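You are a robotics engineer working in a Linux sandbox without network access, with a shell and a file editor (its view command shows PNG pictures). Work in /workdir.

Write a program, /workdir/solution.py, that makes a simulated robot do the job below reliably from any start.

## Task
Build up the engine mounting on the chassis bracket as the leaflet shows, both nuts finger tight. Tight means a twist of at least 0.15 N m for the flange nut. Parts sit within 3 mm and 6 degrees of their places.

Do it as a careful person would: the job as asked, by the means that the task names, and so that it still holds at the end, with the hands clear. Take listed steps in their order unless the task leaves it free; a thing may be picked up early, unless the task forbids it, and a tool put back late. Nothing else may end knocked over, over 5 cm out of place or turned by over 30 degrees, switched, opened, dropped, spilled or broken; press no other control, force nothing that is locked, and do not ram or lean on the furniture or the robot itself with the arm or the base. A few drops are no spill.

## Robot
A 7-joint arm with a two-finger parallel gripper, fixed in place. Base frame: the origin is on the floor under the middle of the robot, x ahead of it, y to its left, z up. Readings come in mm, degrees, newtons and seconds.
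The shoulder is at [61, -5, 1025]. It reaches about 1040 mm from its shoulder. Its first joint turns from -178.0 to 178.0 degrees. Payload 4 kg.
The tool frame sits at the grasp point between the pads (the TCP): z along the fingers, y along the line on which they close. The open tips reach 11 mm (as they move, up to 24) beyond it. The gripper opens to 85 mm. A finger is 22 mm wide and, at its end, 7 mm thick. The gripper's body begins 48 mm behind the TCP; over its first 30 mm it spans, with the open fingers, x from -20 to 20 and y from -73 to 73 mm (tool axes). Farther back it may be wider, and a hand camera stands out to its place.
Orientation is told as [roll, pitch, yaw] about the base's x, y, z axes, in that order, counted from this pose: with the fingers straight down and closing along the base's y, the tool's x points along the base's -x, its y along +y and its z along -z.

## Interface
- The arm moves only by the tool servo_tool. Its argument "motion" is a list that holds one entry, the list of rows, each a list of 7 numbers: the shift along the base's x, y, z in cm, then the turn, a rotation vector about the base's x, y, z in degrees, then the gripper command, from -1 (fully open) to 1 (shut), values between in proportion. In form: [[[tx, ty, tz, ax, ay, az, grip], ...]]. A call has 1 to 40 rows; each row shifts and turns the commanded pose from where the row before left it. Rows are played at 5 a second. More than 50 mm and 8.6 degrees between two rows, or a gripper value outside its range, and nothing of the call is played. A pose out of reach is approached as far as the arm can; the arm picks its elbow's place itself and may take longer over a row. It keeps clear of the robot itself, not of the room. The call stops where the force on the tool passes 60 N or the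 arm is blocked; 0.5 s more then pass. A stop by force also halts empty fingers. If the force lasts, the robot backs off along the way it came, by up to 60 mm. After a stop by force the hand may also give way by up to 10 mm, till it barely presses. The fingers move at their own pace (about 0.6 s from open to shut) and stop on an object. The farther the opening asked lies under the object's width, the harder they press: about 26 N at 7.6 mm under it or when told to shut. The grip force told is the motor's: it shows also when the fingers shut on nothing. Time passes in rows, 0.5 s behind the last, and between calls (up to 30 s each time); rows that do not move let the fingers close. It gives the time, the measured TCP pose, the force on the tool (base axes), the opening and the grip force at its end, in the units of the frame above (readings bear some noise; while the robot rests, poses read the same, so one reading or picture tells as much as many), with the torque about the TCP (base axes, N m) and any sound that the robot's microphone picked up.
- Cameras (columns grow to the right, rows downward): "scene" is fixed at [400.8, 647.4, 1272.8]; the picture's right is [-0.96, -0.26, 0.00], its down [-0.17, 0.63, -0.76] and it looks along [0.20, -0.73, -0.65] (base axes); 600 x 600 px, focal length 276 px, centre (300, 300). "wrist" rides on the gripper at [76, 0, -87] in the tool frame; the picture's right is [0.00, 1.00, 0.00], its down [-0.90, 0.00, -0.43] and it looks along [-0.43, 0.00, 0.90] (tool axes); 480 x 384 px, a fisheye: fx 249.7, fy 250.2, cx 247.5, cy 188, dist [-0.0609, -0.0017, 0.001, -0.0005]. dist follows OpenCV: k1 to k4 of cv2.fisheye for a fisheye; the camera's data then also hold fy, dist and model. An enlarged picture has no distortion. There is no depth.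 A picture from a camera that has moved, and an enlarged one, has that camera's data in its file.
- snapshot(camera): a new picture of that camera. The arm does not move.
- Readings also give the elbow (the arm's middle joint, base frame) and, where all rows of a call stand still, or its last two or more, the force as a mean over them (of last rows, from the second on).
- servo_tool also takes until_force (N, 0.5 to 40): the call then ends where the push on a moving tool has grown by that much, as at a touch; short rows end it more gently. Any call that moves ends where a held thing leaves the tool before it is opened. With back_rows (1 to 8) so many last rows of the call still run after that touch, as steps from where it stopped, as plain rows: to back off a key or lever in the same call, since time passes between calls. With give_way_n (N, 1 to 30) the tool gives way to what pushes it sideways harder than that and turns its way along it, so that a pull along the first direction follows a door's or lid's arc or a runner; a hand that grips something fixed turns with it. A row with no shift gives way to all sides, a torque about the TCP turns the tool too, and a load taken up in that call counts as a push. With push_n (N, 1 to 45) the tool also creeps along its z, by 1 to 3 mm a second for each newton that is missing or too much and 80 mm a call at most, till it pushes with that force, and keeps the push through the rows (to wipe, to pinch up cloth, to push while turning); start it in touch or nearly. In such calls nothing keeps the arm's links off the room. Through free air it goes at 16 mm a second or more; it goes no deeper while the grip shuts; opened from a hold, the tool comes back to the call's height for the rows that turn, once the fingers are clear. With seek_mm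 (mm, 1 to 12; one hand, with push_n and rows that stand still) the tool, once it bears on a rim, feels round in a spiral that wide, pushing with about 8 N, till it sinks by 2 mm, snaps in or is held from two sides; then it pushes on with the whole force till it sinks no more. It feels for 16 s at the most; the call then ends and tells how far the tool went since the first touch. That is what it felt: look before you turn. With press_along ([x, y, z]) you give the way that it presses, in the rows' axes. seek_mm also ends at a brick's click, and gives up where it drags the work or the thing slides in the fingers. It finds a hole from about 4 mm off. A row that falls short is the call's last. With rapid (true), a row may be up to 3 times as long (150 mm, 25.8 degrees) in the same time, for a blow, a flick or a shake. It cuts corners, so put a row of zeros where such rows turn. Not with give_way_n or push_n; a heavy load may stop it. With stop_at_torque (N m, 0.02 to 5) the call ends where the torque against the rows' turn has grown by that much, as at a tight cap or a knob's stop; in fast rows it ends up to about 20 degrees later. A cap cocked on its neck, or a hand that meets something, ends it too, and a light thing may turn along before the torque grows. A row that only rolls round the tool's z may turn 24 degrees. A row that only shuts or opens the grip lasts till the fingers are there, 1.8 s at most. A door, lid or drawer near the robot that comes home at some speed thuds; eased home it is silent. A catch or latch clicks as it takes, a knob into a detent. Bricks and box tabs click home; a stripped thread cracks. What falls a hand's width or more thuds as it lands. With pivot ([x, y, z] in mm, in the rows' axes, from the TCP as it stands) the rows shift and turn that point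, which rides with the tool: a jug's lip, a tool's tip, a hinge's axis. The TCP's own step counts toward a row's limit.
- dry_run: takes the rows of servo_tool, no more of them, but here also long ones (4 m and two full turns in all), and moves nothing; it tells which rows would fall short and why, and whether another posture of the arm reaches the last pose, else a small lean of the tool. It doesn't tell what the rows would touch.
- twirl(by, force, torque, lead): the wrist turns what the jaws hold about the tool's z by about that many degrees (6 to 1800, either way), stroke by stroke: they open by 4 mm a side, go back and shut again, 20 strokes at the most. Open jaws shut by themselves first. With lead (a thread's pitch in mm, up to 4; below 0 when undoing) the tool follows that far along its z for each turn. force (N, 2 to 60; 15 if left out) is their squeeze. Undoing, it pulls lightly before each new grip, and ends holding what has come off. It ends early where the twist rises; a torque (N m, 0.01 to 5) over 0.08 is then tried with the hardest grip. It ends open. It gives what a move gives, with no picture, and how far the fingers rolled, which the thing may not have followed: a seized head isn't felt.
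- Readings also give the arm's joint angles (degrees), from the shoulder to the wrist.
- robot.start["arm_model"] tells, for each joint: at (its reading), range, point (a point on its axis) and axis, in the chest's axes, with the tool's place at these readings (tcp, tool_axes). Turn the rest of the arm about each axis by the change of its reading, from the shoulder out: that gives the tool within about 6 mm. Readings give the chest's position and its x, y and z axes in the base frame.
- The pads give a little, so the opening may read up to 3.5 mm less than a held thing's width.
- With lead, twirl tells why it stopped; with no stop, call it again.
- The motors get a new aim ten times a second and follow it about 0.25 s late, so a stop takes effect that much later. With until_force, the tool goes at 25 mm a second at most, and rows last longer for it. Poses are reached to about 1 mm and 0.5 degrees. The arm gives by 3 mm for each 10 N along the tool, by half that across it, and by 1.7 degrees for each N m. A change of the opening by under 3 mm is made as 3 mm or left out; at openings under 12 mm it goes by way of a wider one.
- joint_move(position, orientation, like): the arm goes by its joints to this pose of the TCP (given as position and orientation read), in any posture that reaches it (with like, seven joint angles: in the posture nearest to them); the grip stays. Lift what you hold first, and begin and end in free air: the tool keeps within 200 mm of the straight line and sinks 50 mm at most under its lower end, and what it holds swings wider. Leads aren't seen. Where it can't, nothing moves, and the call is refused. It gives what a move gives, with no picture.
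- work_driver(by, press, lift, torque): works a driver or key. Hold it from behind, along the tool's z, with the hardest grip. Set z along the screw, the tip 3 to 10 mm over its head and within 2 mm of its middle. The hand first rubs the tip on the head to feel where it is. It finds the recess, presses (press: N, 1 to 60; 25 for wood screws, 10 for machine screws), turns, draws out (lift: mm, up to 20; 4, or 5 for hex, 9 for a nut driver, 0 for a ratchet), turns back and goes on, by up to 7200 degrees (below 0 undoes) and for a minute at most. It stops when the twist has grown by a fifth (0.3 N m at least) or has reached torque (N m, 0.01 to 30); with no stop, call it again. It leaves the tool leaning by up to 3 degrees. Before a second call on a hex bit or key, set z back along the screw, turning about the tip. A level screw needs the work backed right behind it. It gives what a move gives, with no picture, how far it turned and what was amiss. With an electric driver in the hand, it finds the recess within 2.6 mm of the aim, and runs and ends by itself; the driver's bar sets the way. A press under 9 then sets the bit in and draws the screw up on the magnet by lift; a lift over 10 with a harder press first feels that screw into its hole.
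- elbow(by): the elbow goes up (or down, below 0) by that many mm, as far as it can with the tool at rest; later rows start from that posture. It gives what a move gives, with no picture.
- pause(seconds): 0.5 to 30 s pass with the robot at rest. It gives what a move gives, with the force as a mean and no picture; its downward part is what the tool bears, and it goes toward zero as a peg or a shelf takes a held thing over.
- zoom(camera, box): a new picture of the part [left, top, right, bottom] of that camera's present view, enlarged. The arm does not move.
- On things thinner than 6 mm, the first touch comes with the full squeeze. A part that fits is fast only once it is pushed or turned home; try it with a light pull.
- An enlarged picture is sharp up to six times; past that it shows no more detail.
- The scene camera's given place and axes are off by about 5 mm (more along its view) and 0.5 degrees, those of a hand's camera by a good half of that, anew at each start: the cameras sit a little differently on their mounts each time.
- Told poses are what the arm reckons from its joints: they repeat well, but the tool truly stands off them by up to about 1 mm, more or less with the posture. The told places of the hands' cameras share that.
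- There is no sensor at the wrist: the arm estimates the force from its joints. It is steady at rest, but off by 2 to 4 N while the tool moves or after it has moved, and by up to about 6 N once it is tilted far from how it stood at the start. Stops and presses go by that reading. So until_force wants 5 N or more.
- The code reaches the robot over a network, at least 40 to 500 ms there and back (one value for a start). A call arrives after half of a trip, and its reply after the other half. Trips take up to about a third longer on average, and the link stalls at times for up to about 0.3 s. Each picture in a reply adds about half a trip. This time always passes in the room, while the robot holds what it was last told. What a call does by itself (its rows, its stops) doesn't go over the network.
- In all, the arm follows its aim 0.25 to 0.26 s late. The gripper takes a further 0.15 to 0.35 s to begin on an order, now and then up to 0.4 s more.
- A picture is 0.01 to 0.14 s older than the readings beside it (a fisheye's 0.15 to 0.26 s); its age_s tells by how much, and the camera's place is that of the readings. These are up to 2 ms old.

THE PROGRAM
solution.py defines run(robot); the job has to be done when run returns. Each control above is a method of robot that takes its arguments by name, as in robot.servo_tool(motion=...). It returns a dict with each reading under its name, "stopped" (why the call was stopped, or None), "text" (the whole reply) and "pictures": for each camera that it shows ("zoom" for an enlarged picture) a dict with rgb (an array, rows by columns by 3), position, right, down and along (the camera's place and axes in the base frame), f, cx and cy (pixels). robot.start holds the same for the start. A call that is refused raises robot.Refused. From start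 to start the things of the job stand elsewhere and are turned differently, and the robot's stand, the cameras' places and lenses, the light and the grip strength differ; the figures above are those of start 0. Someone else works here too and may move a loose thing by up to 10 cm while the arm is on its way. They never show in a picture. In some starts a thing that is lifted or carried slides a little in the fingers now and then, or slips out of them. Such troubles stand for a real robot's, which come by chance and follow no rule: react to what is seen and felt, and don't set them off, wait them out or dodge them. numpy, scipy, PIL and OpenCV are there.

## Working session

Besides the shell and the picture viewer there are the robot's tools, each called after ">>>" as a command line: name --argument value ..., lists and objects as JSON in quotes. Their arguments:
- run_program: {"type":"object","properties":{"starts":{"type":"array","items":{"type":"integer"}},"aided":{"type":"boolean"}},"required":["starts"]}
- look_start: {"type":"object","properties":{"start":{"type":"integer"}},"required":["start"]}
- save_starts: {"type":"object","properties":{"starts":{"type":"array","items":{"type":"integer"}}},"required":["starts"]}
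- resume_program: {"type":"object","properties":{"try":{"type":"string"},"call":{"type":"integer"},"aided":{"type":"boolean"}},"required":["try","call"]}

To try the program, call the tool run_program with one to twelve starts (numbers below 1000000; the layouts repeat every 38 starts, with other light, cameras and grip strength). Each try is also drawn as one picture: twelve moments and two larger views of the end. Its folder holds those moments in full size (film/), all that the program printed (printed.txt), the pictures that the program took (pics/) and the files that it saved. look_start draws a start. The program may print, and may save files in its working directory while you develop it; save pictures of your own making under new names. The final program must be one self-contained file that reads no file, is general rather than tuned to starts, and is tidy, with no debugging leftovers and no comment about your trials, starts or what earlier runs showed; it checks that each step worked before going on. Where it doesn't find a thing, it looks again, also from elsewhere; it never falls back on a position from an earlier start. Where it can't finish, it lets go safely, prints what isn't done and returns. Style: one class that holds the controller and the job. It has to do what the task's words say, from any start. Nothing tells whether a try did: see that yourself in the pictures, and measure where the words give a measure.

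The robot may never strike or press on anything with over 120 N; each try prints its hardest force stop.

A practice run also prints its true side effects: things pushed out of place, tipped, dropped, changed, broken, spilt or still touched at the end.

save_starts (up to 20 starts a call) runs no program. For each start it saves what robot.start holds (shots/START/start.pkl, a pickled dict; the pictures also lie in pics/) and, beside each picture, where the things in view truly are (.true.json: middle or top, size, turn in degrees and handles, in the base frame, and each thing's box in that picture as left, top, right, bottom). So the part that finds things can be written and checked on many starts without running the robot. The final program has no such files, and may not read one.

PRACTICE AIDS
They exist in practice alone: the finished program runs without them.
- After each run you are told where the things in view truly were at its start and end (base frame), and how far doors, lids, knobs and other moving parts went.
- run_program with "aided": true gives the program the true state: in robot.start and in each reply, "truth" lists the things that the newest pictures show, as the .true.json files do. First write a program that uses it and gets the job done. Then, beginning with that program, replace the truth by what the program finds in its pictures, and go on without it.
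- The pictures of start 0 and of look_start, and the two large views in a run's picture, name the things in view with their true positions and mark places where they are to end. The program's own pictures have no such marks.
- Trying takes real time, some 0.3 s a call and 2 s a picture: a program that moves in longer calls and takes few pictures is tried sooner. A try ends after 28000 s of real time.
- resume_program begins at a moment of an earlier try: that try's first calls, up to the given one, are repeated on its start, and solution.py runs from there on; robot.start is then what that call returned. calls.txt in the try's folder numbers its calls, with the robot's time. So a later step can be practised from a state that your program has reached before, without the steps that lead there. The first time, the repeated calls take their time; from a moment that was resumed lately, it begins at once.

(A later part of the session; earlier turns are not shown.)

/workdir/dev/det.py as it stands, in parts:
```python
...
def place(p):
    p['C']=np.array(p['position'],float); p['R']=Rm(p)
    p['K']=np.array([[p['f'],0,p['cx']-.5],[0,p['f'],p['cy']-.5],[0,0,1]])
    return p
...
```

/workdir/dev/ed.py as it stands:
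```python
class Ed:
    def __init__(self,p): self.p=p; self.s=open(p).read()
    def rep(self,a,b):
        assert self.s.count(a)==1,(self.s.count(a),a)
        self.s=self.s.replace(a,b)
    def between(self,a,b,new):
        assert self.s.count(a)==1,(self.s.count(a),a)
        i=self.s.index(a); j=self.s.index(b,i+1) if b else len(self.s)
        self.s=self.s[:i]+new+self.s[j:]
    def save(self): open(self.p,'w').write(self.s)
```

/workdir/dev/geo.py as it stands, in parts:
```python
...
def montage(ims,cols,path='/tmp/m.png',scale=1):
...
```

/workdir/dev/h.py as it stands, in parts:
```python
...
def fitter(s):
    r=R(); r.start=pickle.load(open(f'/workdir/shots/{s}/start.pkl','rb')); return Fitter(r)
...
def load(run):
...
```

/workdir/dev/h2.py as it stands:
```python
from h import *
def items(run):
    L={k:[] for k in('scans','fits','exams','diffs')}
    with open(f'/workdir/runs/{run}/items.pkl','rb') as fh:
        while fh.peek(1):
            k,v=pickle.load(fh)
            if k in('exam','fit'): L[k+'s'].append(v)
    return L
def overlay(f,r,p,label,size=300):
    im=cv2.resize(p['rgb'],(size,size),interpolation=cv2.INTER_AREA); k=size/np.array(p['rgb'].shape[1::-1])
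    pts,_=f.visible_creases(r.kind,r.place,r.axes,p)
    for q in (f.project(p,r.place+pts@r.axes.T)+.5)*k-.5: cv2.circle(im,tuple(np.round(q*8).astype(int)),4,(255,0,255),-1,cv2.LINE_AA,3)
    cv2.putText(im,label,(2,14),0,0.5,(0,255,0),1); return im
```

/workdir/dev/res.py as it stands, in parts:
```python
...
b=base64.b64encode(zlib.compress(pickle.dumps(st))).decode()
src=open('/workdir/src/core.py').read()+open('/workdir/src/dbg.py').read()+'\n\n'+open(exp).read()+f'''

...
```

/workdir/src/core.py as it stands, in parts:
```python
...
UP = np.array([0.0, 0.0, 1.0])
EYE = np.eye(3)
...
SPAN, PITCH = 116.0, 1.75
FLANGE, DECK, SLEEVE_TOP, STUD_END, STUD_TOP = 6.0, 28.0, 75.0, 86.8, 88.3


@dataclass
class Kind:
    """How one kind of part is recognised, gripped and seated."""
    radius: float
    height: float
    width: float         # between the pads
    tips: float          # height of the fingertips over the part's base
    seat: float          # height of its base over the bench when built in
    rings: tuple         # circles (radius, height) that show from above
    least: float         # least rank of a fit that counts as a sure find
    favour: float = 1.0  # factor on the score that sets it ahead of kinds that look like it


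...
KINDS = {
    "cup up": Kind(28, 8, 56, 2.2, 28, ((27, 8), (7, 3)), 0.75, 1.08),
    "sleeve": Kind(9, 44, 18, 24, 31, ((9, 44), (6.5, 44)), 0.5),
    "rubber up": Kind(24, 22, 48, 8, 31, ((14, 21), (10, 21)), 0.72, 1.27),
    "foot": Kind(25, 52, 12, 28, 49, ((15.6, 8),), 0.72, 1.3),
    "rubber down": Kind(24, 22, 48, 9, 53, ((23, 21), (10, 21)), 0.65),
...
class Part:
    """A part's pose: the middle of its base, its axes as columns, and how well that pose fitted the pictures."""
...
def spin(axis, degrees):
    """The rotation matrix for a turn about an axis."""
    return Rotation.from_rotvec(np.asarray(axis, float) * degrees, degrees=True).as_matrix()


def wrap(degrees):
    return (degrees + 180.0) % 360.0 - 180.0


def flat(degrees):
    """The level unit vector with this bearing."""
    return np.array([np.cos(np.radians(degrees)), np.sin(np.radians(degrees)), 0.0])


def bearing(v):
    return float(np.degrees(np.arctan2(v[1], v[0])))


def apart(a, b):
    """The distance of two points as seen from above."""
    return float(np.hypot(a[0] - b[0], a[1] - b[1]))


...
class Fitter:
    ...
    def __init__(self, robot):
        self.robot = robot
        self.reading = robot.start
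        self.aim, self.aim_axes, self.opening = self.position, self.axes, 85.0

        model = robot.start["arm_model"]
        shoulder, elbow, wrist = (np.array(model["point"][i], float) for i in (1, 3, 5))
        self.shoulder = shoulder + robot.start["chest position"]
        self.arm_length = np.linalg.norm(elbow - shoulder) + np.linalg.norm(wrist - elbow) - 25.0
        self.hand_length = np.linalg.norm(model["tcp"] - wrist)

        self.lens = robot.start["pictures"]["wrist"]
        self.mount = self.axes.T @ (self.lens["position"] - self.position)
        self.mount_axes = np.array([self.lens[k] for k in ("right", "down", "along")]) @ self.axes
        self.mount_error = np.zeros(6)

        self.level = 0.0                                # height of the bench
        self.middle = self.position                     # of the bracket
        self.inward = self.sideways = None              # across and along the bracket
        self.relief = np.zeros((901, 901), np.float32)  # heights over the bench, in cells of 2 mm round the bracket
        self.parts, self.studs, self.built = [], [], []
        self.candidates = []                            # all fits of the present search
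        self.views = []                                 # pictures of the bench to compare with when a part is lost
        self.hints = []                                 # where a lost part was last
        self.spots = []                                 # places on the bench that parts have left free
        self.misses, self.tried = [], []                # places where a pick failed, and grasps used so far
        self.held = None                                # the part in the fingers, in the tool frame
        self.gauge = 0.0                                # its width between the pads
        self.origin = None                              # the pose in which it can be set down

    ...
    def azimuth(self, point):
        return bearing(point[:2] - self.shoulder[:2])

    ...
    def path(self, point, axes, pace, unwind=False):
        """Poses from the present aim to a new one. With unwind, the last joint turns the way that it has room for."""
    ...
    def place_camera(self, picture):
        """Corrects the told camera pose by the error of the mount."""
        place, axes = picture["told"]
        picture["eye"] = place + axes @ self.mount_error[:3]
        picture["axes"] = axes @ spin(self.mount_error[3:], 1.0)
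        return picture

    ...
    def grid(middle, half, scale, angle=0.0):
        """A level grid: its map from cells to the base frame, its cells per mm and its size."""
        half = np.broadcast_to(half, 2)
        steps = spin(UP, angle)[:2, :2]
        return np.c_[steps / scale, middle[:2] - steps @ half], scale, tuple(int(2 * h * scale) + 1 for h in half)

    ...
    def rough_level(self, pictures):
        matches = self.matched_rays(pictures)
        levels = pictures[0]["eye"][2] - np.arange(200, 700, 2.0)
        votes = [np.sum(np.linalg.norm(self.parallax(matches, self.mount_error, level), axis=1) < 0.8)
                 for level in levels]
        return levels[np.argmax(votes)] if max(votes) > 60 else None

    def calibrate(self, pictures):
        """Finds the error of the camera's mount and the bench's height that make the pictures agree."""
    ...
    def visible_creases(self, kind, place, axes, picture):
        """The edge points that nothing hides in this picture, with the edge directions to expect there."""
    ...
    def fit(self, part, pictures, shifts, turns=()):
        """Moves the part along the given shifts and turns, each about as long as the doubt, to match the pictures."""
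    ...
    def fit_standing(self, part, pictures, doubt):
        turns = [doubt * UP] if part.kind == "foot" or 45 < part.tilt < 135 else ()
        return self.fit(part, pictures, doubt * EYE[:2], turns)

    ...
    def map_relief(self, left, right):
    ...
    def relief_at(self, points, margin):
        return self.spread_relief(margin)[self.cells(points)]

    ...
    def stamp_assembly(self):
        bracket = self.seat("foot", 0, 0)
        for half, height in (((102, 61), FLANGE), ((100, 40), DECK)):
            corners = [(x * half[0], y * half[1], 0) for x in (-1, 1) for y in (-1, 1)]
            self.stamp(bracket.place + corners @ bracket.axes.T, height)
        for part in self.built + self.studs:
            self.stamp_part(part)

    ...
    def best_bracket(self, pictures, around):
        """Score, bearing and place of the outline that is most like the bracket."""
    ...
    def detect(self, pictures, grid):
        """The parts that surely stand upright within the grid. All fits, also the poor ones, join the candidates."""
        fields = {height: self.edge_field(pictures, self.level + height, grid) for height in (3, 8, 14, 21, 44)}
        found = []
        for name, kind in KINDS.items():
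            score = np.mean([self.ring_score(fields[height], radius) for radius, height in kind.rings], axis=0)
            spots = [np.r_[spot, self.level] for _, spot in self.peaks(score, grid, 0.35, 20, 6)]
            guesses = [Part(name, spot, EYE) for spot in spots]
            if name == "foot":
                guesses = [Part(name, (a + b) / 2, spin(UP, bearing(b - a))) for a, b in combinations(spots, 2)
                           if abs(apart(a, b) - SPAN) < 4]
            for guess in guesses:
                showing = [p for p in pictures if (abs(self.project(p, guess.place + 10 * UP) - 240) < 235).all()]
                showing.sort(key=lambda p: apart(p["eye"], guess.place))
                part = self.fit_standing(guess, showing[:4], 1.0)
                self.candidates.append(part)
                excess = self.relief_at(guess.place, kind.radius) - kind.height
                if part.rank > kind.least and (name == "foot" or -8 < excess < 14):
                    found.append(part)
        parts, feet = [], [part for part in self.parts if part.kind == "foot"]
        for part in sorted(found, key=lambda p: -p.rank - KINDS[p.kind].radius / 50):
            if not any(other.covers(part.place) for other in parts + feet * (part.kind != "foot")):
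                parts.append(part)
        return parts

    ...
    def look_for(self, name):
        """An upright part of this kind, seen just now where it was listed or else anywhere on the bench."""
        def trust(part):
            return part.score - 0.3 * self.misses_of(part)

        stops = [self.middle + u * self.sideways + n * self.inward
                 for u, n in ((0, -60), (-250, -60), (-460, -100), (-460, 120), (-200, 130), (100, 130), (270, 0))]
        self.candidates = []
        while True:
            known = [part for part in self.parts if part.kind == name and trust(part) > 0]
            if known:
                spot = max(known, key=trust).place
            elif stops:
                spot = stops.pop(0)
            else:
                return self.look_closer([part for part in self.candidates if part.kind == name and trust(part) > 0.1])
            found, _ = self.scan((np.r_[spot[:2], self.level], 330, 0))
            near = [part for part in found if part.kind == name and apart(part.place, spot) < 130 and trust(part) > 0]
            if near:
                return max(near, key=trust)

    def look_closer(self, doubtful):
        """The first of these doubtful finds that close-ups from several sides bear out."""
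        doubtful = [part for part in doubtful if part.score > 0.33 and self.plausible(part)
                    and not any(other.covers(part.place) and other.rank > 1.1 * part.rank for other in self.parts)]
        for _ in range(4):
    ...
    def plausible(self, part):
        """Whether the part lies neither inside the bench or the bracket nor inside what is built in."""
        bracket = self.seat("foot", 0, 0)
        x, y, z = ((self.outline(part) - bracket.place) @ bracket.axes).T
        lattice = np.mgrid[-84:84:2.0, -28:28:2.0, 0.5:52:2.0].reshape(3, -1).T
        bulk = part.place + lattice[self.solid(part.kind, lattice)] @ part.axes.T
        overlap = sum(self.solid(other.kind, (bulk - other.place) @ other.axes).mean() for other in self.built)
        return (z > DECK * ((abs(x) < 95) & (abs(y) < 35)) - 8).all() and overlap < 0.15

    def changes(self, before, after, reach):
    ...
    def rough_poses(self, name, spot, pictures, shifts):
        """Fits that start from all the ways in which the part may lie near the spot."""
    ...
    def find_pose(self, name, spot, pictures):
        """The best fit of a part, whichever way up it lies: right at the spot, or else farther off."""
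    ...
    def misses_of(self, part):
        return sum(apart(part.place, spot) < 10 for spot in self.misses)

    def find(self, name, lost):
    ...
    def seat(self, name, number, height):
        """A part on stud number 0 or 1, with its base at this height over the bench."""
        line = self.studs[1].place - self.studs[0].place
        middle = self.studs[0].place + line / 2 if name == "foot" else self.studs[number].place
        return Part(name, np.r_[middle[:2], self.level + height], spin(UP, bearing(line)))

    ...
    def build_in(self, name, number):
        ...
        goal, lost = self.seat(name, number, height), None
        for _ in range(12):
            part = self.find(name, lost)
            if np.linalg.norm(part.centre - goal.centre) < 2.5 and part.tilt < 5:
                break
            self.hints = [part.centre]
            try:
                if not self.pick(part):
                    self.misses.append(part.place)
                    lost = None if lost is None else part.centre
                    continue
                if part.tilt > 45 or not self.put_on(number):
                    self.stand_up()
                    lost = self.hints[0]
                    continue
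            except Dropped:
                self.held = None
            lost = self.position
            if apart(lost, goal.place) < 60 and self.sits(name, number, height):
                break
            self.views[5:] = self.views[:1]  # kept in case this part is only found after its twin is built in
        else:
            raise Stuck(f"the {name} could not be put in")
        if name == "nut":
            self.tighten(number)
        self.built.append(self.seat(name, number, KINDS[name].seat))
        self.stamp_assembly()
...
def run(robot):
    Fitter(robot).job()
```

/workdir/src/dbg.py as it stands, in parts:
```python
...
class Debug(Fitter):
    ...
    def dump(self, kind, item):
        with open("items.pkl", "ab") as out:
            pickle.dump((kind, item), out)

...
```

```bash
cd /workdir; cat > dev/replay.py <<'E'
from h import *
import json, glob, os
from PIL import Image
def mk(run):
    """a Fitter and the zoom pictures of a pure run"""
    f=fitter(0); d=f'/workdir/runs/{run}/pics/'
    def pic(n,width=85.):
        j=json.load(open(d+f'{n:03d}_zoom.json'))
        told=Rotation.from_matrix(np.array([j[k] for k in("right","down","along")]).T).as_matrix()
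        axes=told@f.mount_axes; pos=np.array(j['position'])-axes@f.mount
        return f.place_camera(dict(n=n,rgb=np.array(Image.open(d+f'{n:03d}_zoom.png').convert('RGB')),told=(np.array(j['position'],float),told),
            K=np.array([[j['f'],0,j['cx']-.5],[0,j['f'],j['cy']-.5],[0,0,1]]),hand=(pos,axes,width)))
    ns=sorted(int(os.path.basename(x).split('_')[0]) for x in glob.glob(d+'*_zoom.json'))
    return f,pic,ns
E
cat > dev/r31.py <<'E'
from replay import *
f,pic,ns=mk('049_start31')
S=[pic(n) for n in ns if 15<=n<84]
print(len(S),[p['n'] for p in S])
f.level=f.rough_level(S[:6]); f.calibrate(S); print(f.level,f.mount_error)
sc,ang,spot=f.best_bracket(S[:6],np.array([550,276,0.])); f.middle=np.r_[spot,f.level]
inward=ang+90+180*(abs(wrap(ang+90-f.azimuth(spot)))>90); f.inward,f.sideways=flat(inward),flat(inward+90)
f.studs=[f.fit(Part("stud",f.middle+side*SPAN/2*f.sideways+DECK*UP,EYE),S[30:]+S[:6],4*EYE[:2]) for side in(-1,1)]
pairs=[(S[i:i+3],S[i+3:i+6]) for i in range(0,30,6)]
for k in (2,3,4,1,0): f.map_relief(*pairs[k])
f.stamp_assembly()
f.parts=f.detect(S[:30],f.grid(f.middle,(540,300),1.0,bearing(f.sideways)))
print([(p.kind,p.place[:2].round().tolist(),round(p.score,2)) for p in f.parts])
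def rep():
    for p in f.candidates:
        if p.kind=='sleeve' and p.score>0.35: print('   cand',p.place.round(),round(p.score,2),'relief',f.relief_at(p.place,9))
    f.candidates=[]
rep()
pickle.dump({k:v for k,v in vars(f).items() if k!='robot'},open('/tmp/f31.pkl','wb'))
for first in (84,145,194,242,251,259,269,279,290,299):
    P=[pic(n) for n in [n for n in ns if n>=first][:6]]
    eye=(P[0]['eye']+P[3]['eye'])/2; spot=np.r_[eye[:2],f.level]
    f.map_relief(P[:3],P[3:])
    found=f.detect(P,f.grid(spot,(300,170),1.0,f.azimuth(spot)+90))
    print(first,spot.round(),[(p.kind,p.place[:2].round().tolist(),round(p.score,2)) for p in found]); rep()
E
cd dev; time python3 r31.py
```

```text
36 [15, 16, 17, 20, 21, 22, 24, 25, 26, 29, 30, 31, 34, 35, 37, 39, 40, 41, 44, 45, 46, 48, 49, 50, 54, 55, 56, 59, 60, 61, 67, 68, 69, 76, 77, 78]
718.9379333097611 [ 1.72  4.84  2.85  0.06 -0.01  0.06]
[('foot', [456.0, 178.0], 0.87), ('cup down', [704.0, 61.0], 0.97), ('rubber up', [630.0, 418.0], 0.82), ('cup down', [359.0, 444.0], 0.95), ('cup up', [768.0, 131.0], 0.87), ('cup up', [358.0, 292.0], 0.87), ('rubber up', [779.0, 256.0], 0.8), ('rubber down', [590.0, 97.0], 0.92), ('rubber down', [293.0, 379.0], 0.86), ('nut', [687.0, 157.0], 0.79), ('sleeve', [858.0, 118.0], 0.79), ('nut', [481.0, 541.0], 0.66)]
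   cand [713. 295. 719.] 0.73 relief 226.564
   cand [858. 118. 719.] 0.79 relief 44.560368
   cand [840. 342. 719.] 0.44 relief 78.00836
   cand [887. 294. 719.] 0.4 relief 68.51182
   cand [202. 421. 719.] 0.4 relief 31.949965
84 [763. 129. 719.] [('cup up', [768.0, 131.0], 0.97), ('rubber up', [779.0, 256.0], 0.84), ('cup down', [704.0, 61.0], 0.93), ('rubber down', [632.0, 414.0], 0.75), ('nut', [686.0, 157.0], 0.77), ('sleeve', [858.0, 119.0], 0.76)]
   cand [858. 119. 719.] 0.76 relief 46.01131
   cand [713. 295. 719.] 0.7 relief 226.564
   cand [641. 396. 719.] 0.4 relief 24.209703
   cand [694. 154. 719.] 0.54 relief 16.547277
   cand [778. 247. 719.] 0.37 relief 24.565178
   cand [839. 342. 719.] 0.36 relief 68.49529
145 [356. 287. 719.] [('foot', [456.0, 178.0], 0.84), ('cup up', [358.0, 292.0], 0.95), ('cup down', [359.0, 444.0], 0.96), ('rubber down', [590.0, 97.0], 0.89), ('rubber down', [293.0, 379.0], 0.85)]
   cand [298. 372. 719.] 0.48 relief 28.774408
   cand [573. 110. 719.] 0.38 relief 20.247488
   cand [410. 225. 719.] 0.48 relief 7.6990952
   cand [477. 152. 719.] 0.37 relief 14.303339
   cand [201. 417. 719.] 0.36 relief 29.463753
   cand [250. 474. 719.] 0.38 relief 47.55666
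194 [829. 112. 719.] [('rubber up', [779.0, 256.0], 0.84), ('sleeve', [858.0, 119.0], 0.8)]
   cand [858. 119. 719.] 0.8 relief 48.141926
   cand [712. 295. 719.] 0.71 relief 226.564
   cand [783. 246. 719.] 0.36 relief 20.384611
   cand [886. 295. 719.] 0.38 relief 68.51182
   cand [838. 342. 719.] 0.36 relief 68.49529
   cand [895. 166. 719.] 0.36 relief 7.355354
242 [505. 232. 719.] [('foot', [456.0, 178.0], 0.88), ('cup down', [358.0, 444.0], 0.93), ('rubber down', [590.0, 96.0], 0.9), ('rubber down', [293.0, 379.0], 0.85), ('nut', [687.0, 157.0], 0.75), ('nut', [481.0, 541.0], 0.69)]
   cand [669. 164. 719.] 0.56 relief 4.8907666
   cand [308. 368. 719.] 0.44 relief 23.438612
   cand [426. 221. 719.] 0.43 relief 7.6771393
   cand [497. 146. 719.] 0.51 relief 10.41601
   cand [584. 107. 719.] 0.42 relief 28.428543
251 [678.  54. 719.] [('cup down', [704.0, 61.0], 0.98), ('rubber up', [779.0, 256.0], 0.8), ('rubber down', [590.0, 96.0], 0.91), ('nut', [687.0, 157.0], 0.8)]
   cand [713. 295. 719.] 0.76 relief 226.564
   cand [772. 241. 719.] 0.41 relief 19.211931
   cand [687. 147. 719.] 0.52 relief 12.806885
   cand [597.  94. 719.] 0.45 relief 19.948387
259 [ 794. -124.  719.] []
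269 [883.  25. 719.] []
   cand [889. 294. 719.] 0.4 relief 68.51182
279 [781. 220. 719.] [('rubber up', [779.0, 256.0], 0.87), ('rubber up', [631.0, 418.0], 0.82), ('cup down', [704.0, 61.0], 0.84), ('nut', [686.0, 157.0], 0.67)]
   cand [713. 295. 719.] 0.73 relief 226.00949
   cand [642. 403. 719.] 0.4 relief 19.06963
   cand [780. 254. 719.] 0.52 relief 23.406984
   cand [694. 164. 719.] 0.41 relief 15.734812
290 [574. 434. 719.] [('rubber up', [630.0, 418.0], 0.9), ('rubber up', [779.0, 256.0], 0.83), ('nut', [481.0, 541.0], 0.77), ('nut', [687.0, 157.0], 0.75)]
   cand [713. 295. 719.] 0.84 relief 226.00949
   cand [490. 530. 719.] 0.55 relief 14.011641
   cand [765. 269. 719.] 0.4 relief 19.657295
   cand [676. 184. 719.] 0.43 relief 0.4176372
   cand [628. 418. 719.] 0.48 relief 22.94843
299 [363. 466. 719.] [('rubber up', [630.0, 418.0], 0.87), ('cup down', [359.0, 444.0], 0.97), ('rubber down', [293.0, 379.0], 0.89), ('nut', [481.0, 541.0], 0.79), ('sleeve', [250.0, 478.0], 0.63)]
   cand [470. 533. 719.] 0.49 relief 14.34771
   cand [250. 478. 719.] 0.63 relief 42.45449
   cand [298. 385. 719.] 0.53 relief 25.734013
   cand [611. 421. 719.] 0.39 relief 20.69581
   cand [201. 426. 719.] 0.37 relief 30.266743
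   cand [121. 491. 719.] 0.41 relief 59.394726
real	1m46.358s
user	1m51.912s
sys	0m4.194s
```

```bash
cd /workdir/dev; cat > r31b.py <<'E'
from replay import *
from h2 import overlay
f,pic,ns=mk('049_start31')
vars(f).update(pickle.load(open('/tmp/f31.pkl','rb')))
nip=Part('sleeve',np.array([250,478,f.level]),EYE,0.63); true=Part('sleeve',np.array([713,295,f.level]),EYE,0.8)
ims=[]
for n,p in((308,nip),(513,nip),(1205,true),(204,Part('sleeve',np.array([858,118,f.level]),EYE))):
    r=f.fit_standing(p,[pic(n,34)],2.0); print('hover',n,r.place,r.score); ims.append(overlay(f,r,pic(n,34),f'{n} {r.score:.2f}'))
for V,p in(((319,322,325,328),nip),((516,519,521,524),nip),((624,627,629,632),nip),((868,871,873,876),nip),((1184,1187,1190,1193),true)):
    P=[pic(n) for n in V]
    print(V,[(k,round(f.fit_standing(Part(k,p.place,EYE),P,2.0).score,2)) for k in KINDS])
    for name in ('sleeve','nut'):
        r=f.find_pose(name,p.centre,P); print('   pose',name,r.centre,round(r.tilt),round(r.score,2),f.plausible(r))
        if name=='sleeve' and V[0] in(624,868): ims+=[overlay(f,r,q,f'{q["n"]} {r.score:.2f}') for q in P]
montage(ims,4)
E
grep -n "def montage" -A12 geo.py; time python3 r31b.py
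```

```text
46:def montage(ims,cols,path='/tmp/m.png',scale=1):
47-    ims=[np.array(i) for i in ims]
48-    h=max(i.shape[0] for i in ims); w=max(i.shape[1] for i in ims)
49-    rows=(len(ims)+cols-1)//cols
50-    W=np.zeros((rows*h,cols*w,3),np.uint8)
51-    for j,i in enumerate(ims):
52-        if i.ndim==2: i=np.dstack([i]*3)
53-        W[j//cols*h:j//cols*h+i.shape[0],j%cols*w:j%cols*w+i.shape[1]]=i
54-    if scale!=1: W=cv2.resize(W,None,fx=scale,fy=scale,interpolation=cv2.INTER_AREA if scale<1 else cv2.INTER_CUBIC)
55-    Image.fromarray(W).save(path)
hover 308 [247.11 479.62 718.94] 0.5023836629562083
hover 513 [247.79 473.9  718.94] 0.1421181003440921
hover 1205 [712.65 294.91 718.94] 0.9073788585043432
hover 204 [858.19 118.52 718.94] 0.9526465863314372
(319, 322, 325, 328) [('cup up', 0.16), ('sleeve', 0.33), ('rubber up', 0.28), ('foot', 0.05), ('rubber down', 0.2), ('cup down', 0.14), ('nut', 0.28)]
   pose sleeve [247.8  477.97 732.43] 5 0.48 False
   pose nut [246.29 480.94 746.15] 26 0.46 True
(516, 519, 521, 524) [('cup up', 0.15), ('sleeve', 0.31), ('rubber up', 0.27), ('foot', 0.05), ('rubber down', 0.19), ('cup down', 0.14), ('nut', 0.28)]
   pose sleeve [244.75 479.37 732.06] 3 0.46 False
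   pose nut [245.67 476.43 747.96] 6 0.46 True
(624, 627, 629, 632) [('cup up', 0.16), ('sleeve', 0.36), ('rubber up', 0.27), ('foot', 0.05), ('rubber down', 0.22), ('cup down', 0.13), ('nut', 0.27)]
   pose sleeve [247.1  478.68 732.53] 3 0.49 False
   pose nut [249.55 484.34 736.69] 124 0.46 True
(868, 871, 873, 876) [('cup up', 0.16), ('sleeve', 0.35), ('rubber up', 0.27), ('foot', 0.05), ('rubber down', 0.22), ('cup down', 0.15), ('nut', 0.28)]
   pose sleeve [245.17 480.44 732.34] 3 0.49 False
   pose nut [246.31 476.33 749.45] 15 0.46 True
(1184, 1187, 1190, 1193) [('cup up', 0.1), ('sleeve', 0.88), ('rubber up', 0.08), ('foot', 0.1), ('rubber down', 0.09), ('cup down', 0.14), ('nut', 0.34)]
   pose sleeve [712.58 294.84 740.84] 0 0.88 True
   pose nut [711.86 293.29 754.9 ] 12 0.47 True
real	5m47.756s
user	5m20.536s
sys	0m22.754s
```

```bash
cd /workdir; cat > dev/hover.py <<'E'
import glob,re,collections,numpy as np
H=collections.defaultdict(list); E=collections.defaultdict(list); D=collections.defaultdict(list)
for fn in sorted(glob.glob('runs/0[34]*/printed.txt')):
    if int(fn[5:8])<36: continue
    L=open(fn).read().splitlines(); run=fn.split('/')[1]
    lastdet=''
    for i,l in enumerate(L):
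        if ' detect ' in l: lastdet=l
        m=re.match(r'\[\d+\] plan (.+?) \[.*tilt ([\d.]+)',l)
        if m:
            nxt=[x for x in L[i+1:i+8] if 'short' not in x and 'route' not in x]
            s=re.search(r'fit\d+ \D+ ([\d.-]+) shift',nxt[0]) if nxt else None
            if s:
                j=[x for x in nxt[:4] if 'jaws' in x]
                src='exam' if any('exam' in x for x in L[max(i-3,0):i]) else 'det'
                H[m[1]].append((float(s[1]),run,l[:8],round(float(m[2])),src,'grip' if j else 'no'))
        m=re.match(r'\[\d+\] exam\d+ (\D+) \[.*tilt ([\d.]+) score ([\d.]+)',l)
        if m: E[m[1]].append((float(m[3]),run[-2:],round(float(m[2]))))
for k in H:
    v=sorted(H[k]); print(k,len(v),'median',v[len(v)//2][0])
    for x in v[:12 if k in('sleeve','nut') else 5]: print('    ',x)
for k in E: print(k,sorted(E[k]))
E
python3 dev/hover.py
```

```text
cup up 94 median 0.91
     (0.04, '042_start194', '[208] pl', 0, 'det', 'no')
     (0.04, '042_start87', '[114] pl', 0, 'det', 'no')
     (0.04, '048_start24', '[141] pl', 0, 'det', 'no')
     (0.06, '048_start21', '[106] pl', 0, 'det', 'no')
     (0.06, '048_start26', '[199] pl', 0, 'exam', 'no')
sleeve 83 median 0.84
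     (0.65, '046_start116', '[480] pl', 90, 'exam', 'grip')
     (0.69, '046_start116', '[410] pl', 90, 'exam', 'grip')
     (0.77, '048_start22', '[356] pl', 0, 'det', 'grip')
     (0.78, '042_start90', '[328] pl', 0, 'det', 'grip')
     (0.78, '046_start116', '[553] pl', 0, 'exam', 'grip')
     (0.78, '046_start118', '[234] pl', 0, 'det', 'grip')
     (0.79, '036_start76', '[386] pl', 0, 'det', 'grip')
     (0.79, '036_start82', '[216] pl', 0, 'det', 'grip')
     (0.79, '046_start114', '[210] pl', 0, 'det', 'grip')
     (0.79, '046_start94', '[301] pl', 0, 'det', 'grip')
     (0.8, '046_start119', '[309] pl', 0, 'det', 'grip')
     (0.8, '048_start27', '[314] pl', 0, 'det', 'grip')
rubber up 86 median 0.88
     (0.03, '042_start80', '[386] pl', 0, 'det', 'no')
     (0.05, '042_start115', '[412] pl', 0, 'det', 'no')
     (0.07, '036_start88', '[497] pl', 0, 'det', 'no')
     (0.08, '036_start77', '[440] pl', 0, 'det', 'no')
     (0.08, '042_start90', '[548] pl', 0, 'exam', 'no')
foot 82 median 0.88
     (0.11, '042_start89', '[526] pl', 0, 'det', 'no')
     (0.26, '036_start78', '[473] pl', 0, 'det', 'no')
     (0.62, '044_start115', '[1559] p', 26, 'exam', 'no')
     (0.62, '044_start115', '[1608] p', 25, 'exam', 'no')
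     (0.66, '045_start125', '[2218] p', 0, 'det', 'grip')
rubber down 85 median 0.82
     (0.63, '036_start88', '[822] pl', 0, 'det', 'grip')
     (0.72, '046_start119', '[570] pl', 0, 'det', 'grip')
     (0.73, '046_start117', '[578] pl', 0, 'det', 'grip')
     (0.74, '048_start24', '[807] pl', 0, 'det', 'grip')
     (0.74, '048_start27', '[812] pl', 0, 'det', 'grip')
cup down 86 median 0.94
     (0.08, '048_start27', '[1090] p', 0, 'det', 'no')
     (0.09, '046_start120', '[645] pl', 0, 'det', 'no')
     (0.83, '047_start120', '[887] pl', 98, 'exam', 'grip')
     (0.87, '042_start115', '[742] pl', 0, 'det', 'grip')
     (0.87, '047_start120', '[975] pl', 0, 'exam', 'grip')
nut 83 median 0.71
     (0.07, '046_start118', '[1092] p', 0, 'det', 'no')
     (0.46, '048_start29', '[1140] p', 103, 'exam', 'grip')
     (0.5, '048_start29', '[1237] p', 103, 'exam', 'grip')
     (0.56, '048_start29', '[1767] p', 102, 'exam', 'grip')
     (0.61, '048_start20', '[873] pl', 0, 'det', 'grip')
     (0.61, '048_start29', '[1600] p', 0, 'det', 'grip')
     (0.62, '042_start115', '[864] pl', 0, 'det', 'grip')
     (0.63, '046_start117', '[1006] p', 0, 'det', 'grip')
     (0.63, '046_start119', '[1136] p', 0, 'det', 'grip')
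     (0.63, '048_start24', '[1326] p', 0, 'det', 'grip')
     (0.64, '042_start115', '[1116] p', 0, 'det', 'grip')
     (0.65, '042_start87', '[1218] p', 0, 'det', 'grip')
rubber up [(0.24, '90', 110), (0.67, '91', 0), (0.68, '91', 0), (0.68, '91', 0), (0.69, '91', 0), (0.7, '91', 0), (0.78, '91', 0), (0.89, '76', 17), (0.91, '90', 0), (0.91, '90', 0)]
rubber down [(0.81, '19', 16), (0.84, '86', 1), (0.84, '91', 0), (0.85, '93', 0), (0.87, '86', 0), (0.88, '84', 0), (0.89, '93', 0)]
foot [(0.1, '15', 110), (0.16, '15', 114), (0.17, '15', 4), (0.17, '15', 117), (0.17, '94', 18), (0.18, '94', 19), (0.19, '15', 120), (0.2, '15', 2), (0.21, '94', 7), (0.22, '94', 15), (0.23, '94', 26), (0.24, '15', 109), (0.24, '15', 117), (0.25, '15', 118), (0.26, '94', 6), (0.27, '15', 109), (0.28, '15', 2), (0.29, '15', 107), (0.3, '15', 3), (0.34, '15', 3), (0.37, '15', 10), (0.4, '15', 31), (0.41, '15', 18), (0.41, '15', 20), (0.41, '15', 114), (0.52, '15', 30), (0.52, '94', 57), (0.54, '94', 58), (0.56, '15', 26), (0.61, '15', 25), (0.61, '94', 20), (0.76, '15', 104), (0.8, '25', 113), (0.83, '25', 113), (0.84, '25', 113), (0.85, '25', 26), (0.86, '15', 23), (0.86, '25', 113), (0.86, '27', 0), (0.86, '94', 113), (0.87, '15', 7), (0.87, '15', 34), (0.87, '25', 0), (0.87, '25', 34), (0.88, '94', 0), (0.89, '15', 34), (0.91, '25', 0), (0.91, '25', 0), (0.92, '25', 0), (0.92, '25', 11)]
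cup down [(0.25, '20', 88), (0.25, '20', 90), (0.25, '20', 92), (0.3, '20', 91), (0.31, '20', 90), (0.37, '20', 57), (0.39, '20', 68), (0.42, '20', 89), (0.43, '20', 94), (0.48, '20', 91), (0.49, '20', 79), (0.5, '20', 89), (0.51, '20', 144), (0.55, '20', 139), (0.65, '20', 165), (0.71, '20', 163), (0.71, '20', 163), (0.72, '20', 162), (0.72, '20', 165), (0.73, '20', 164), (0.79, '20', 98), (0.81, '20', 120), (0.81, '20', 172), (0.94, '23', 0), (0.94, '24', 0), (0.94, '24', 0), (0.95, '20', 0), (0.95, '90', 0), (0.96, '20', 0), (0.96, '29', 0), (0.97, '23', 0)]
cup up [(0.68, '26', 9), (0.88, '24', 1), (0.91, '91', 0), (0.92, '26', 0), (0.92, '26', 0), (0.92, '92', 0), (0.92, '93', 1), (0.93, '92', 9)]
sleeve [(0.1, '21', 81), (0.67, '16', 90), (0.71, '21', 0), (0.76, '16', 90), (0.85, '16', 0), (0.85, '16', 0)]
nut [(0.58, '29', 102), (0.58, '29', 103), (0.59, '29', 103), (0.74, '16', 0), (0.74, '29', 0), (0.75, '29', 1), (0.77, '92', 1), (0.85, '29', 179)]
```

```bash
cd /workdir/dev; cat > r31c.py <<'E'
from replay import *
from h2 import overlay
f,pic,ns=mk('049_start31')
vars(f).update(pickle.load(open('/tmp/f31.pkl','rb')))
print([s.place for s in f.studs])
P=[pic(n) for n in (580,583,586,589)]
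k=int(np.argmin([apart(s.place,(592,235)) for s in f.studs]))
f.studs[k]=f.fit(f.studs[k],P,3*EYE[:2]); print(f.studs[k].place,f.studs[k].score)
f.built=[f.seat('cup up',0,28),f.seat('cup up',1,28),f.seat('sleeve',k,31)]
ims=[]
V=[(580,583,586,589),(837,840,843,846)][int(sys.argv[1])]
P=[pic(n) for n in V]
h=f.azimuth(P[0]['eye']); spot=P[0]['told'][0]+10*flat(h)-250*UP
r=f.find_pose('sleeve',spot,P); print('spot',spot,'pose',r.centre,round(r.tilt),round(r.score,2),f.plausible(r),[len(f.visible_creases('sleeve',r.place,r.axes,p)[0]) for p in P])
montage([overlay(f,r,q,f'{q["n"]} {r.score:.2f}') for q in P],4,f'/tmp/m{sys.argv[1]}.png')
E
(python3 r31c.py 0 & python3 r31c.py 1; wait)
```

```text
[array([592.13, 233.74, 746.94]), array([510.27, 315.87, 746.94])]
[591.85 233.96 746.94] 0.5685128547971715
spot [592.44 233.16 755.7 ] pose [589.19 235.42 771.57] 81 0.27 True [164, 164, 161, 140]
[array([592.13, 233.74, 746.94]), array([510.27, 315.87, 746.94])]
[591.85 233.96 746.94] 0.5685128547971715
spot [592.75 231.03 755.3 ] pose [592.44 233.8  772.07] 0 0.88 False [114, 117, 120, 125]
```

View /tmp/m0.png

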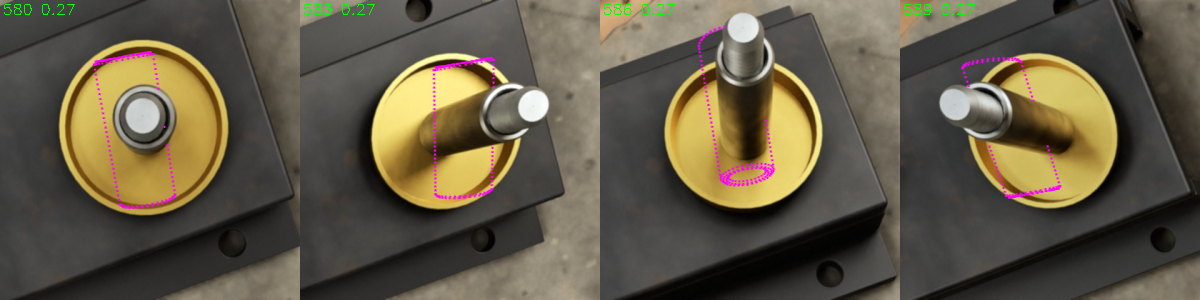

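```bash
cd /workdir/dev; cat > r31d.py <<'E'
from replay import *
from h2 import overlay
f,pic,ns=mk('049_start31')
vars(f).update(pickle.load(open('/tmp/f31.pkl','rb')))
f.built=[f.seat('cup up',0,28),f.seat('cup up',1,28),f.seat('sleeve',0,31)]
P=[pic(n) for n in (580,583,586,589)]
spot=np.array([602,237,772.])
ray=(P[0]['eye']-spot)/np.linalg.norm(P[0]['eye']-spot)
found=f.rough_poses('sleeve',spot,P[:2] if sys.argv[1]=='0' else P[2:],[EYE[0],EYE[1],2*ray])
found=sorted([f.fit(p,P,[EYE[0],EYE[1],2*ray],4*p.axes.T[:2]) for p in found],key=lambda p:-p.score)
ims=[]
for r in found[:5]:
    print(r.centre,round(r.tilt),round(r.score,2),f.plausible(r),[len(f.visible_creases('sleeve',r.place,r.axes,p)[0]) for p in P])
for r in found[:2]: ims+=[overlay(f,r,q,f'{q["n"]} {r.score:.2f}') for q in P]
montage(ims,4,f'/tmp/m{sys.argv[1]}.png')
E
(python3 r31d.py 0 & python3 r31d.py 1; wait); cd ..; sed -n 586,603p runs/049_start31/calls.txt | xargs; for n in 580 593 597 602 605 608 611; do cat runs/049_start31/pics/${n}_zoom.json 2>/dev/null; echo; done
```

```text
[592.4  233.77 772.41] 0 0.86 False [120, 131, 145, 132]
[592.43 233.86 772.27] 0 0.86 False [116, 129, 157, 127]
[592.45 233.87 772.19] 0 0.85 False [116, 128, 159, 128]
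[592.42 233.86 772.18] 0 0.85 False [116, 130, 158, 129]
[600.3  238.02 772.45] 23 0.61 False [137, 90, 27, 86]
[599.54 237.63 774.26] 23 0.63 False [149, 100, 50, 94]
[599.65 237.53 773.88] 23 0.62 False [140, 95, 43, 93]
[599.81 237.65 772.99] 24 0.6 False [132, 91, 36, 87]
[600.05 236.87 772.86] 24 0.58 False [132, 86, 63, 88]
[600.18 234.79 772.48] 23 0.51 False [132, 78, 67, 93]
586 1317.3 s zoom 587 1319.2 s servo_tool 588 1319.5 s zoom 589 1319.9 s zoom 590 1320.2 s zoom 591 1331.4 s servo_tool 592 1331.7 s zoom 593 1332.1 s zoom 594 1332.5 s zoom 595 1334.4 s servo_tool 596 1334.7 s zoom 597 1335.0 s zoom 598 1335.4 s zoom 599 1345.8 s servo_tool 600 1347.9 s servo_tool 601 1348.2 s zoom 602 1350.1 s servo_tool 603 1351.7 s servo_tool
{"position": [583.3, 229.1, 1005.7], "right": [0.4165, -0.9091, 0.0035], "down": [-0.8887, -0.4063, 0.2124], "along": [-0.1917, -0.0916, -0.9771], "f": 1155.2, "cx": 247.6, "cy": 530.8, "age_s": 0.223}
{"position": [592.0, 257.9, 1048.2], "right": [0.4152, -0.9097, 0.0052], "down": [-0.8689, -0.3949, 0.2982], "along": [-0.2692, -0.1284, -0.9544], "f": 451.9, "cx": 239.8, "cy": 417.6, "age_s": 0.227}
{"position": [610.4, 217.5, 1048.5], "right": [0.415, -0.9098, 0.0052], "down": [-0.8691, -0.3948, 0.2981], "along": [-0.2691, -0.1282, -0.9545], "f": 451.9, "cx": 239.8, "cy": 417.6, "age_s": 0.211}
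{"position": [592.8, 233.1, 1021.8], "right": [0.4127, -0.9109, 0.0023], "down": [-0.8898, -0.4026, 0.2147], "along": [-0.1946, -0.0906, -0.9767], "f": 1150.6, "cx": 245.2, "cy": 534.8, "age_s": 0.235}
{"position": [525.7, 334.1, 1021.6], "right": [0.4104, -0.9118, 0.0022], "down": [-0.8986, -0.4041, 0.1715], "along": [-0.1555, -0.0723, -0.9852], "f": 1028.1, "cx": -264.3, "cy": 542.4, "age_s": 0.219}
{"position": [474.2, 180.0, 1021.8], "right": [0.4119, -0.9112, 0.0021], "down": [-0.9089, -0.4111, -0.0701], "along": [0.0648, 0.027, -0.9975], "f": 1146.0, "cx": 242.7, "cy": 776.1, "age_s": 0.237}
{"position": [623.8, 116.0, 1021.7], "right": [0.4146, -0.91, 0.0051], "down": [-0.897, -0.4079, 0.1706], "along": [-0.1531, -0.0753, -0.9853], "f": 1011.2, "cx": 753.1, "cy": 539.7, "age_s": 0.224}
```

```bash
cd /workdir; cat > /tmp/e.py <<'E'
import sys; sys.path.insert(0,'dev')
from ed import Ed
e=Ed('src/core.py')
e.rep("""    least: float         # least rank of a fit that counts as a sure find
""","""    least: float         # least rank of a fit that counts as a find
""")
e.rep("""        self.misses, self.tried = [], []                # places where a pick failed, and grasps used so far
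""","""        self.misses, self.tried = [], []                # finds that came to nothing, and grasps used so far
""")
e.rep('''        """The parts that surely stand upright within the grid. All fits, also the poor ones, join the candidates."""''',
'''        """The parts that stand upright within the grid. All fits, also the poor ones, join the candidates."""''')
e.rep("""            if near:
                return max(near, key=trust)
""","""            if near:
                best = max(near, key=trust)
                part = best if best.rank > SURE else self.look_closer([best])
                if part:
                    return part
                self.misses.append(best)
""")
e.rep("""FLANGE, DECK, SLEEVE_TOP, STUD_END, STUD_TOP = 6.0, 28.0, 75.0, 86.8, 88.3
""","""FLANGE, DECK, SLEEVE_TOP, STUD_END, STUD_TOP = 6.0, 28.0, 75.0, 86.8, 88.3

# A find under this rank may be some other small round thing, and is only taken once close-ups bear it out.
SURE = 0.7
""")
e.rep("""        return (z > DECK * ((abs(x) < 95) & (abs(y) < 35)) - 8).all() and overlap < 0.15
""","""        thickness = min(2 * KINDS[part.kind].radius, KINDS[part.kind].height)
        twin = any(other.kind == part.kind and np.linalg.norm(other.centre - part.centre) < 0.85 * thickness
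                   for other in self.built)
        return (z > DECK * ((abs(x) < 95) & (abs(y) < 35)) - 8).all() and overlap < 0.15 and not twin
""")
e.rep("""        return sum(apart(part.place, spot) < 10 for spot in self.misses)
""","""        return sum(other.kind == part.kind and apart(other.place, part.place) < 10 for other in self.misses)
""")
e.rep("""                    self.misses.append(part.place)
""","""                    self.misses.append(part)
""")
e.rep("""            except Dropped:
                self.held = None
""","""            except Dropped:
                print(f"The {name} slipped out of the fingers; going after it.")
                self.held = None
""")
e.save()
E
python3 /tmp/e.py; diff dev/core_048.py src/core.py; awk 'length>120' src/core.py; grep -n "misses" src/core.py
python3 - <<'E'
import glob,re
v=[]
for fn in sorted(glob.glob('runs/04[2-8]*/printed.txt')):
    L=open(fn).read().splitlines(); last=''
    for l in L:
        if ' detect ' in l: last=l
        if 'exam' in l: last=''
        m=re.match(r'\[\d+\] plan (nut|sleeve|rubber down) ',l)
        if m and last:
            s=[float(x) for x in re.findall(m[1].replace(' ','_')+r'\([-\d,]+\)([\d.]+)',last)]
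            if s: v.append((m[1],max(s)))
for k in('nut','sleeve','rubber down'):
    s=sorted(b for a,b in v if a==k); print(k,len(s),sum(x<=0.7 for x in s),s[:15])
E
```

```text
46a47,49
> # A find under this rank may be some other small round thing, and is only taken once close-ups bear it out.
> SURE = 0.7
> 
57c60
<     least: float         # least rank of a fit that counts as a sure find
---
>     least: float         # least rank of a fit that counts as a find
166c169
<         self.misses, self.tried = [], []                # places where a pick failed, and grasps used so far
---
>         self.misses, self.tried = [], []                # finds that came to nothing, and grasps used so far
820c823
<         """The parts that surely stand upright within the grid. All fits, also the poor ones, join the candidates."""
---
>         """The parts that stand upright within the grid. All fits, also the poor ones, join the candidates."""
878c881,885
<                 return max(near, key=trust)
---
>                 best = max(near, key=trust)
>                 part = best if best.rank > SURE else self.look_closer([best])
>                 if part:
>                     return part
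>                 self.misses.append(best)
904c911,914
<         return (z > DECK * ((abs(x) < 95) & (abs(y) < 35)) - 8).all() and overlap < 0.15
---
>         thickness = min(2 * KINDS[part.kind].radius, KINDS[part.kind].height)
>         twin = any(other.kind == part.kind and np.linalg.norm(other.centre - part.centre) < 0.85 * thickness
>                    for other in self.built)
>         return (z > DECK * ((abs(x) < 95) & (abs(y) < 35)) - 8).all() and overlap < 0.15 and not twin
1016c1026
<         return sum(apart(part.place, spot) < 10 for spot in self.misses)
---
>         return sum(other.kind == part.kind and apart(other.place, part.place) < 10 for other in self.misses)
1328c1338
<                     self.misses.append(part.place)
---
>                     self.misses.append(part)
1335a1346
>                 print(f"The {name} slipped out of the fingers; going after it.")
169:        self.misses, self.tried = [], []                # finds that came to nothing, and grasps used so far
865:            return part.score - 0.3 * self.misses_of(part)
885:                self.misses.append(best)
1019:                    if self.misses_of(part) != 3:
1025:    def misses_of(self, part):
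1026:        return sum(other.kind == part.kind and apart(other.place, part.place) < 10 for other in self.misses)
1338:                    self.misses.append(part)
nut 62 1 [0.65, 0.71, 0.76, 0.76, 0.76, 0.76, 0.77, 0.77, 0.77, 0.77, 0.77, 0.77, 0.77, 0.78, 0.78]
sleeve 63 1 [0.68, 0.72, 0.72, 0.73, 0.75, 0.77, 0.78, 0.78, 0.79, 0.79, 0.79, 0.79, 0.79, 0.8, 0.8]
rubber down 64 0 [0.82, 0.83, 0.83, 0.85, 0.85, 0.85, 0.86, 0.86, 0.86, 0.87, 0.87, 0.87, 0.87, 0.87, 0.88]
```

```bash
cd /workdir/dev; cat > chk50.py <<'E'
from replay import *
from h2 import items
if sys.argv[1]=='0':
    f,pic,ns=mk('049_start31')
    vars(f).update(pickle.load(open('/tmp/f31.pkl','rb')))
    f.built=[f.seat('cup up',0,28),f.seat('cup up',1,28),f.seat('sleeve',0,31)]
    f.scan=lambda stand:None
    for V,p in(((516,519,521,524),Part('sleeve',np.array([250,478,f.level]),EYE,0.63)),((1184,1187,1190,1193),Part('sleeve',np.array([713,295,f.level]),EYE,0.65))):
        f.views_of=lambda *a:[pic(n) for n in V]
        r=f.look_closer([p]); print(p.place,'->',r and (r.place,round(r.score,2)))
    top=f.built[2].place+44*UP
    for tilt in (23,30,40):
        a=spin([0,1,0],tilt); print('twin tilt',tilt,f.plausible(Part('sleeve',top-44*a[:,2],a)))
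    print('beside',f.plausible(Part('sleeve',f.built[2].place+[18,0,0],EYE)),'other stud',f.plausible(f.seat('sleeve',1,31)))
else:
    for run in('048_start29','046_start116','048_start21'):
        L=items(run); st=pickle.load(open(f'/workdir/runs/{run}/log.pkl','rb'))['state']; f=fitter(0)
        f.level,f.middle=st['level'],st['middle']; f.studs=[Part(**s) for s in st['studs']]; f.scan=lambda stand:None
        for name,spot,P,r,_,nb in L['exams']:
            r=Part(**r)
            if name in('nut','sleeve') and r.tilt<3 and r.score>0.5 and abs(r.place[2]-f.level)<2:
                f.views_of=lambda *a:P
                s=f.look_closer([Part(name,np.r_[r.place[:2]+1,f.level],EYE,0.6)]); print(run,name,round(r.score,2),'->',s and round(s.score,2))
E
(python3 chk50.py 0 & python3 chk50.py 1; wait); cd ..; cp src/core.py solution.py; cp src/core.py dev/core_050.py; python3 -m pyflakes solution.py 2>&1 | head; python3 -c "import solution"
```

```text
[250.   478.   718.94] -> None
[713.   295.   718.94] -> (array([712.59, 294.83, 718.94]), 0.88)
twin tilt 23 False
twin tilt 30 False
twin tilt 40 False
beside True other stud True
048_start29 nut 0.75 -> 0.73
048_start29 nut 0.74 -> 0.73
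046_start116 sleeve 0.85 -> 0.84
046_start116 sleeve 0.85 -> 0.84
046_start116 nut 0.74 -> 0.72
048_start21 sleeve 0.71 -> 0.72
python3.13: No module named pyflakes
```

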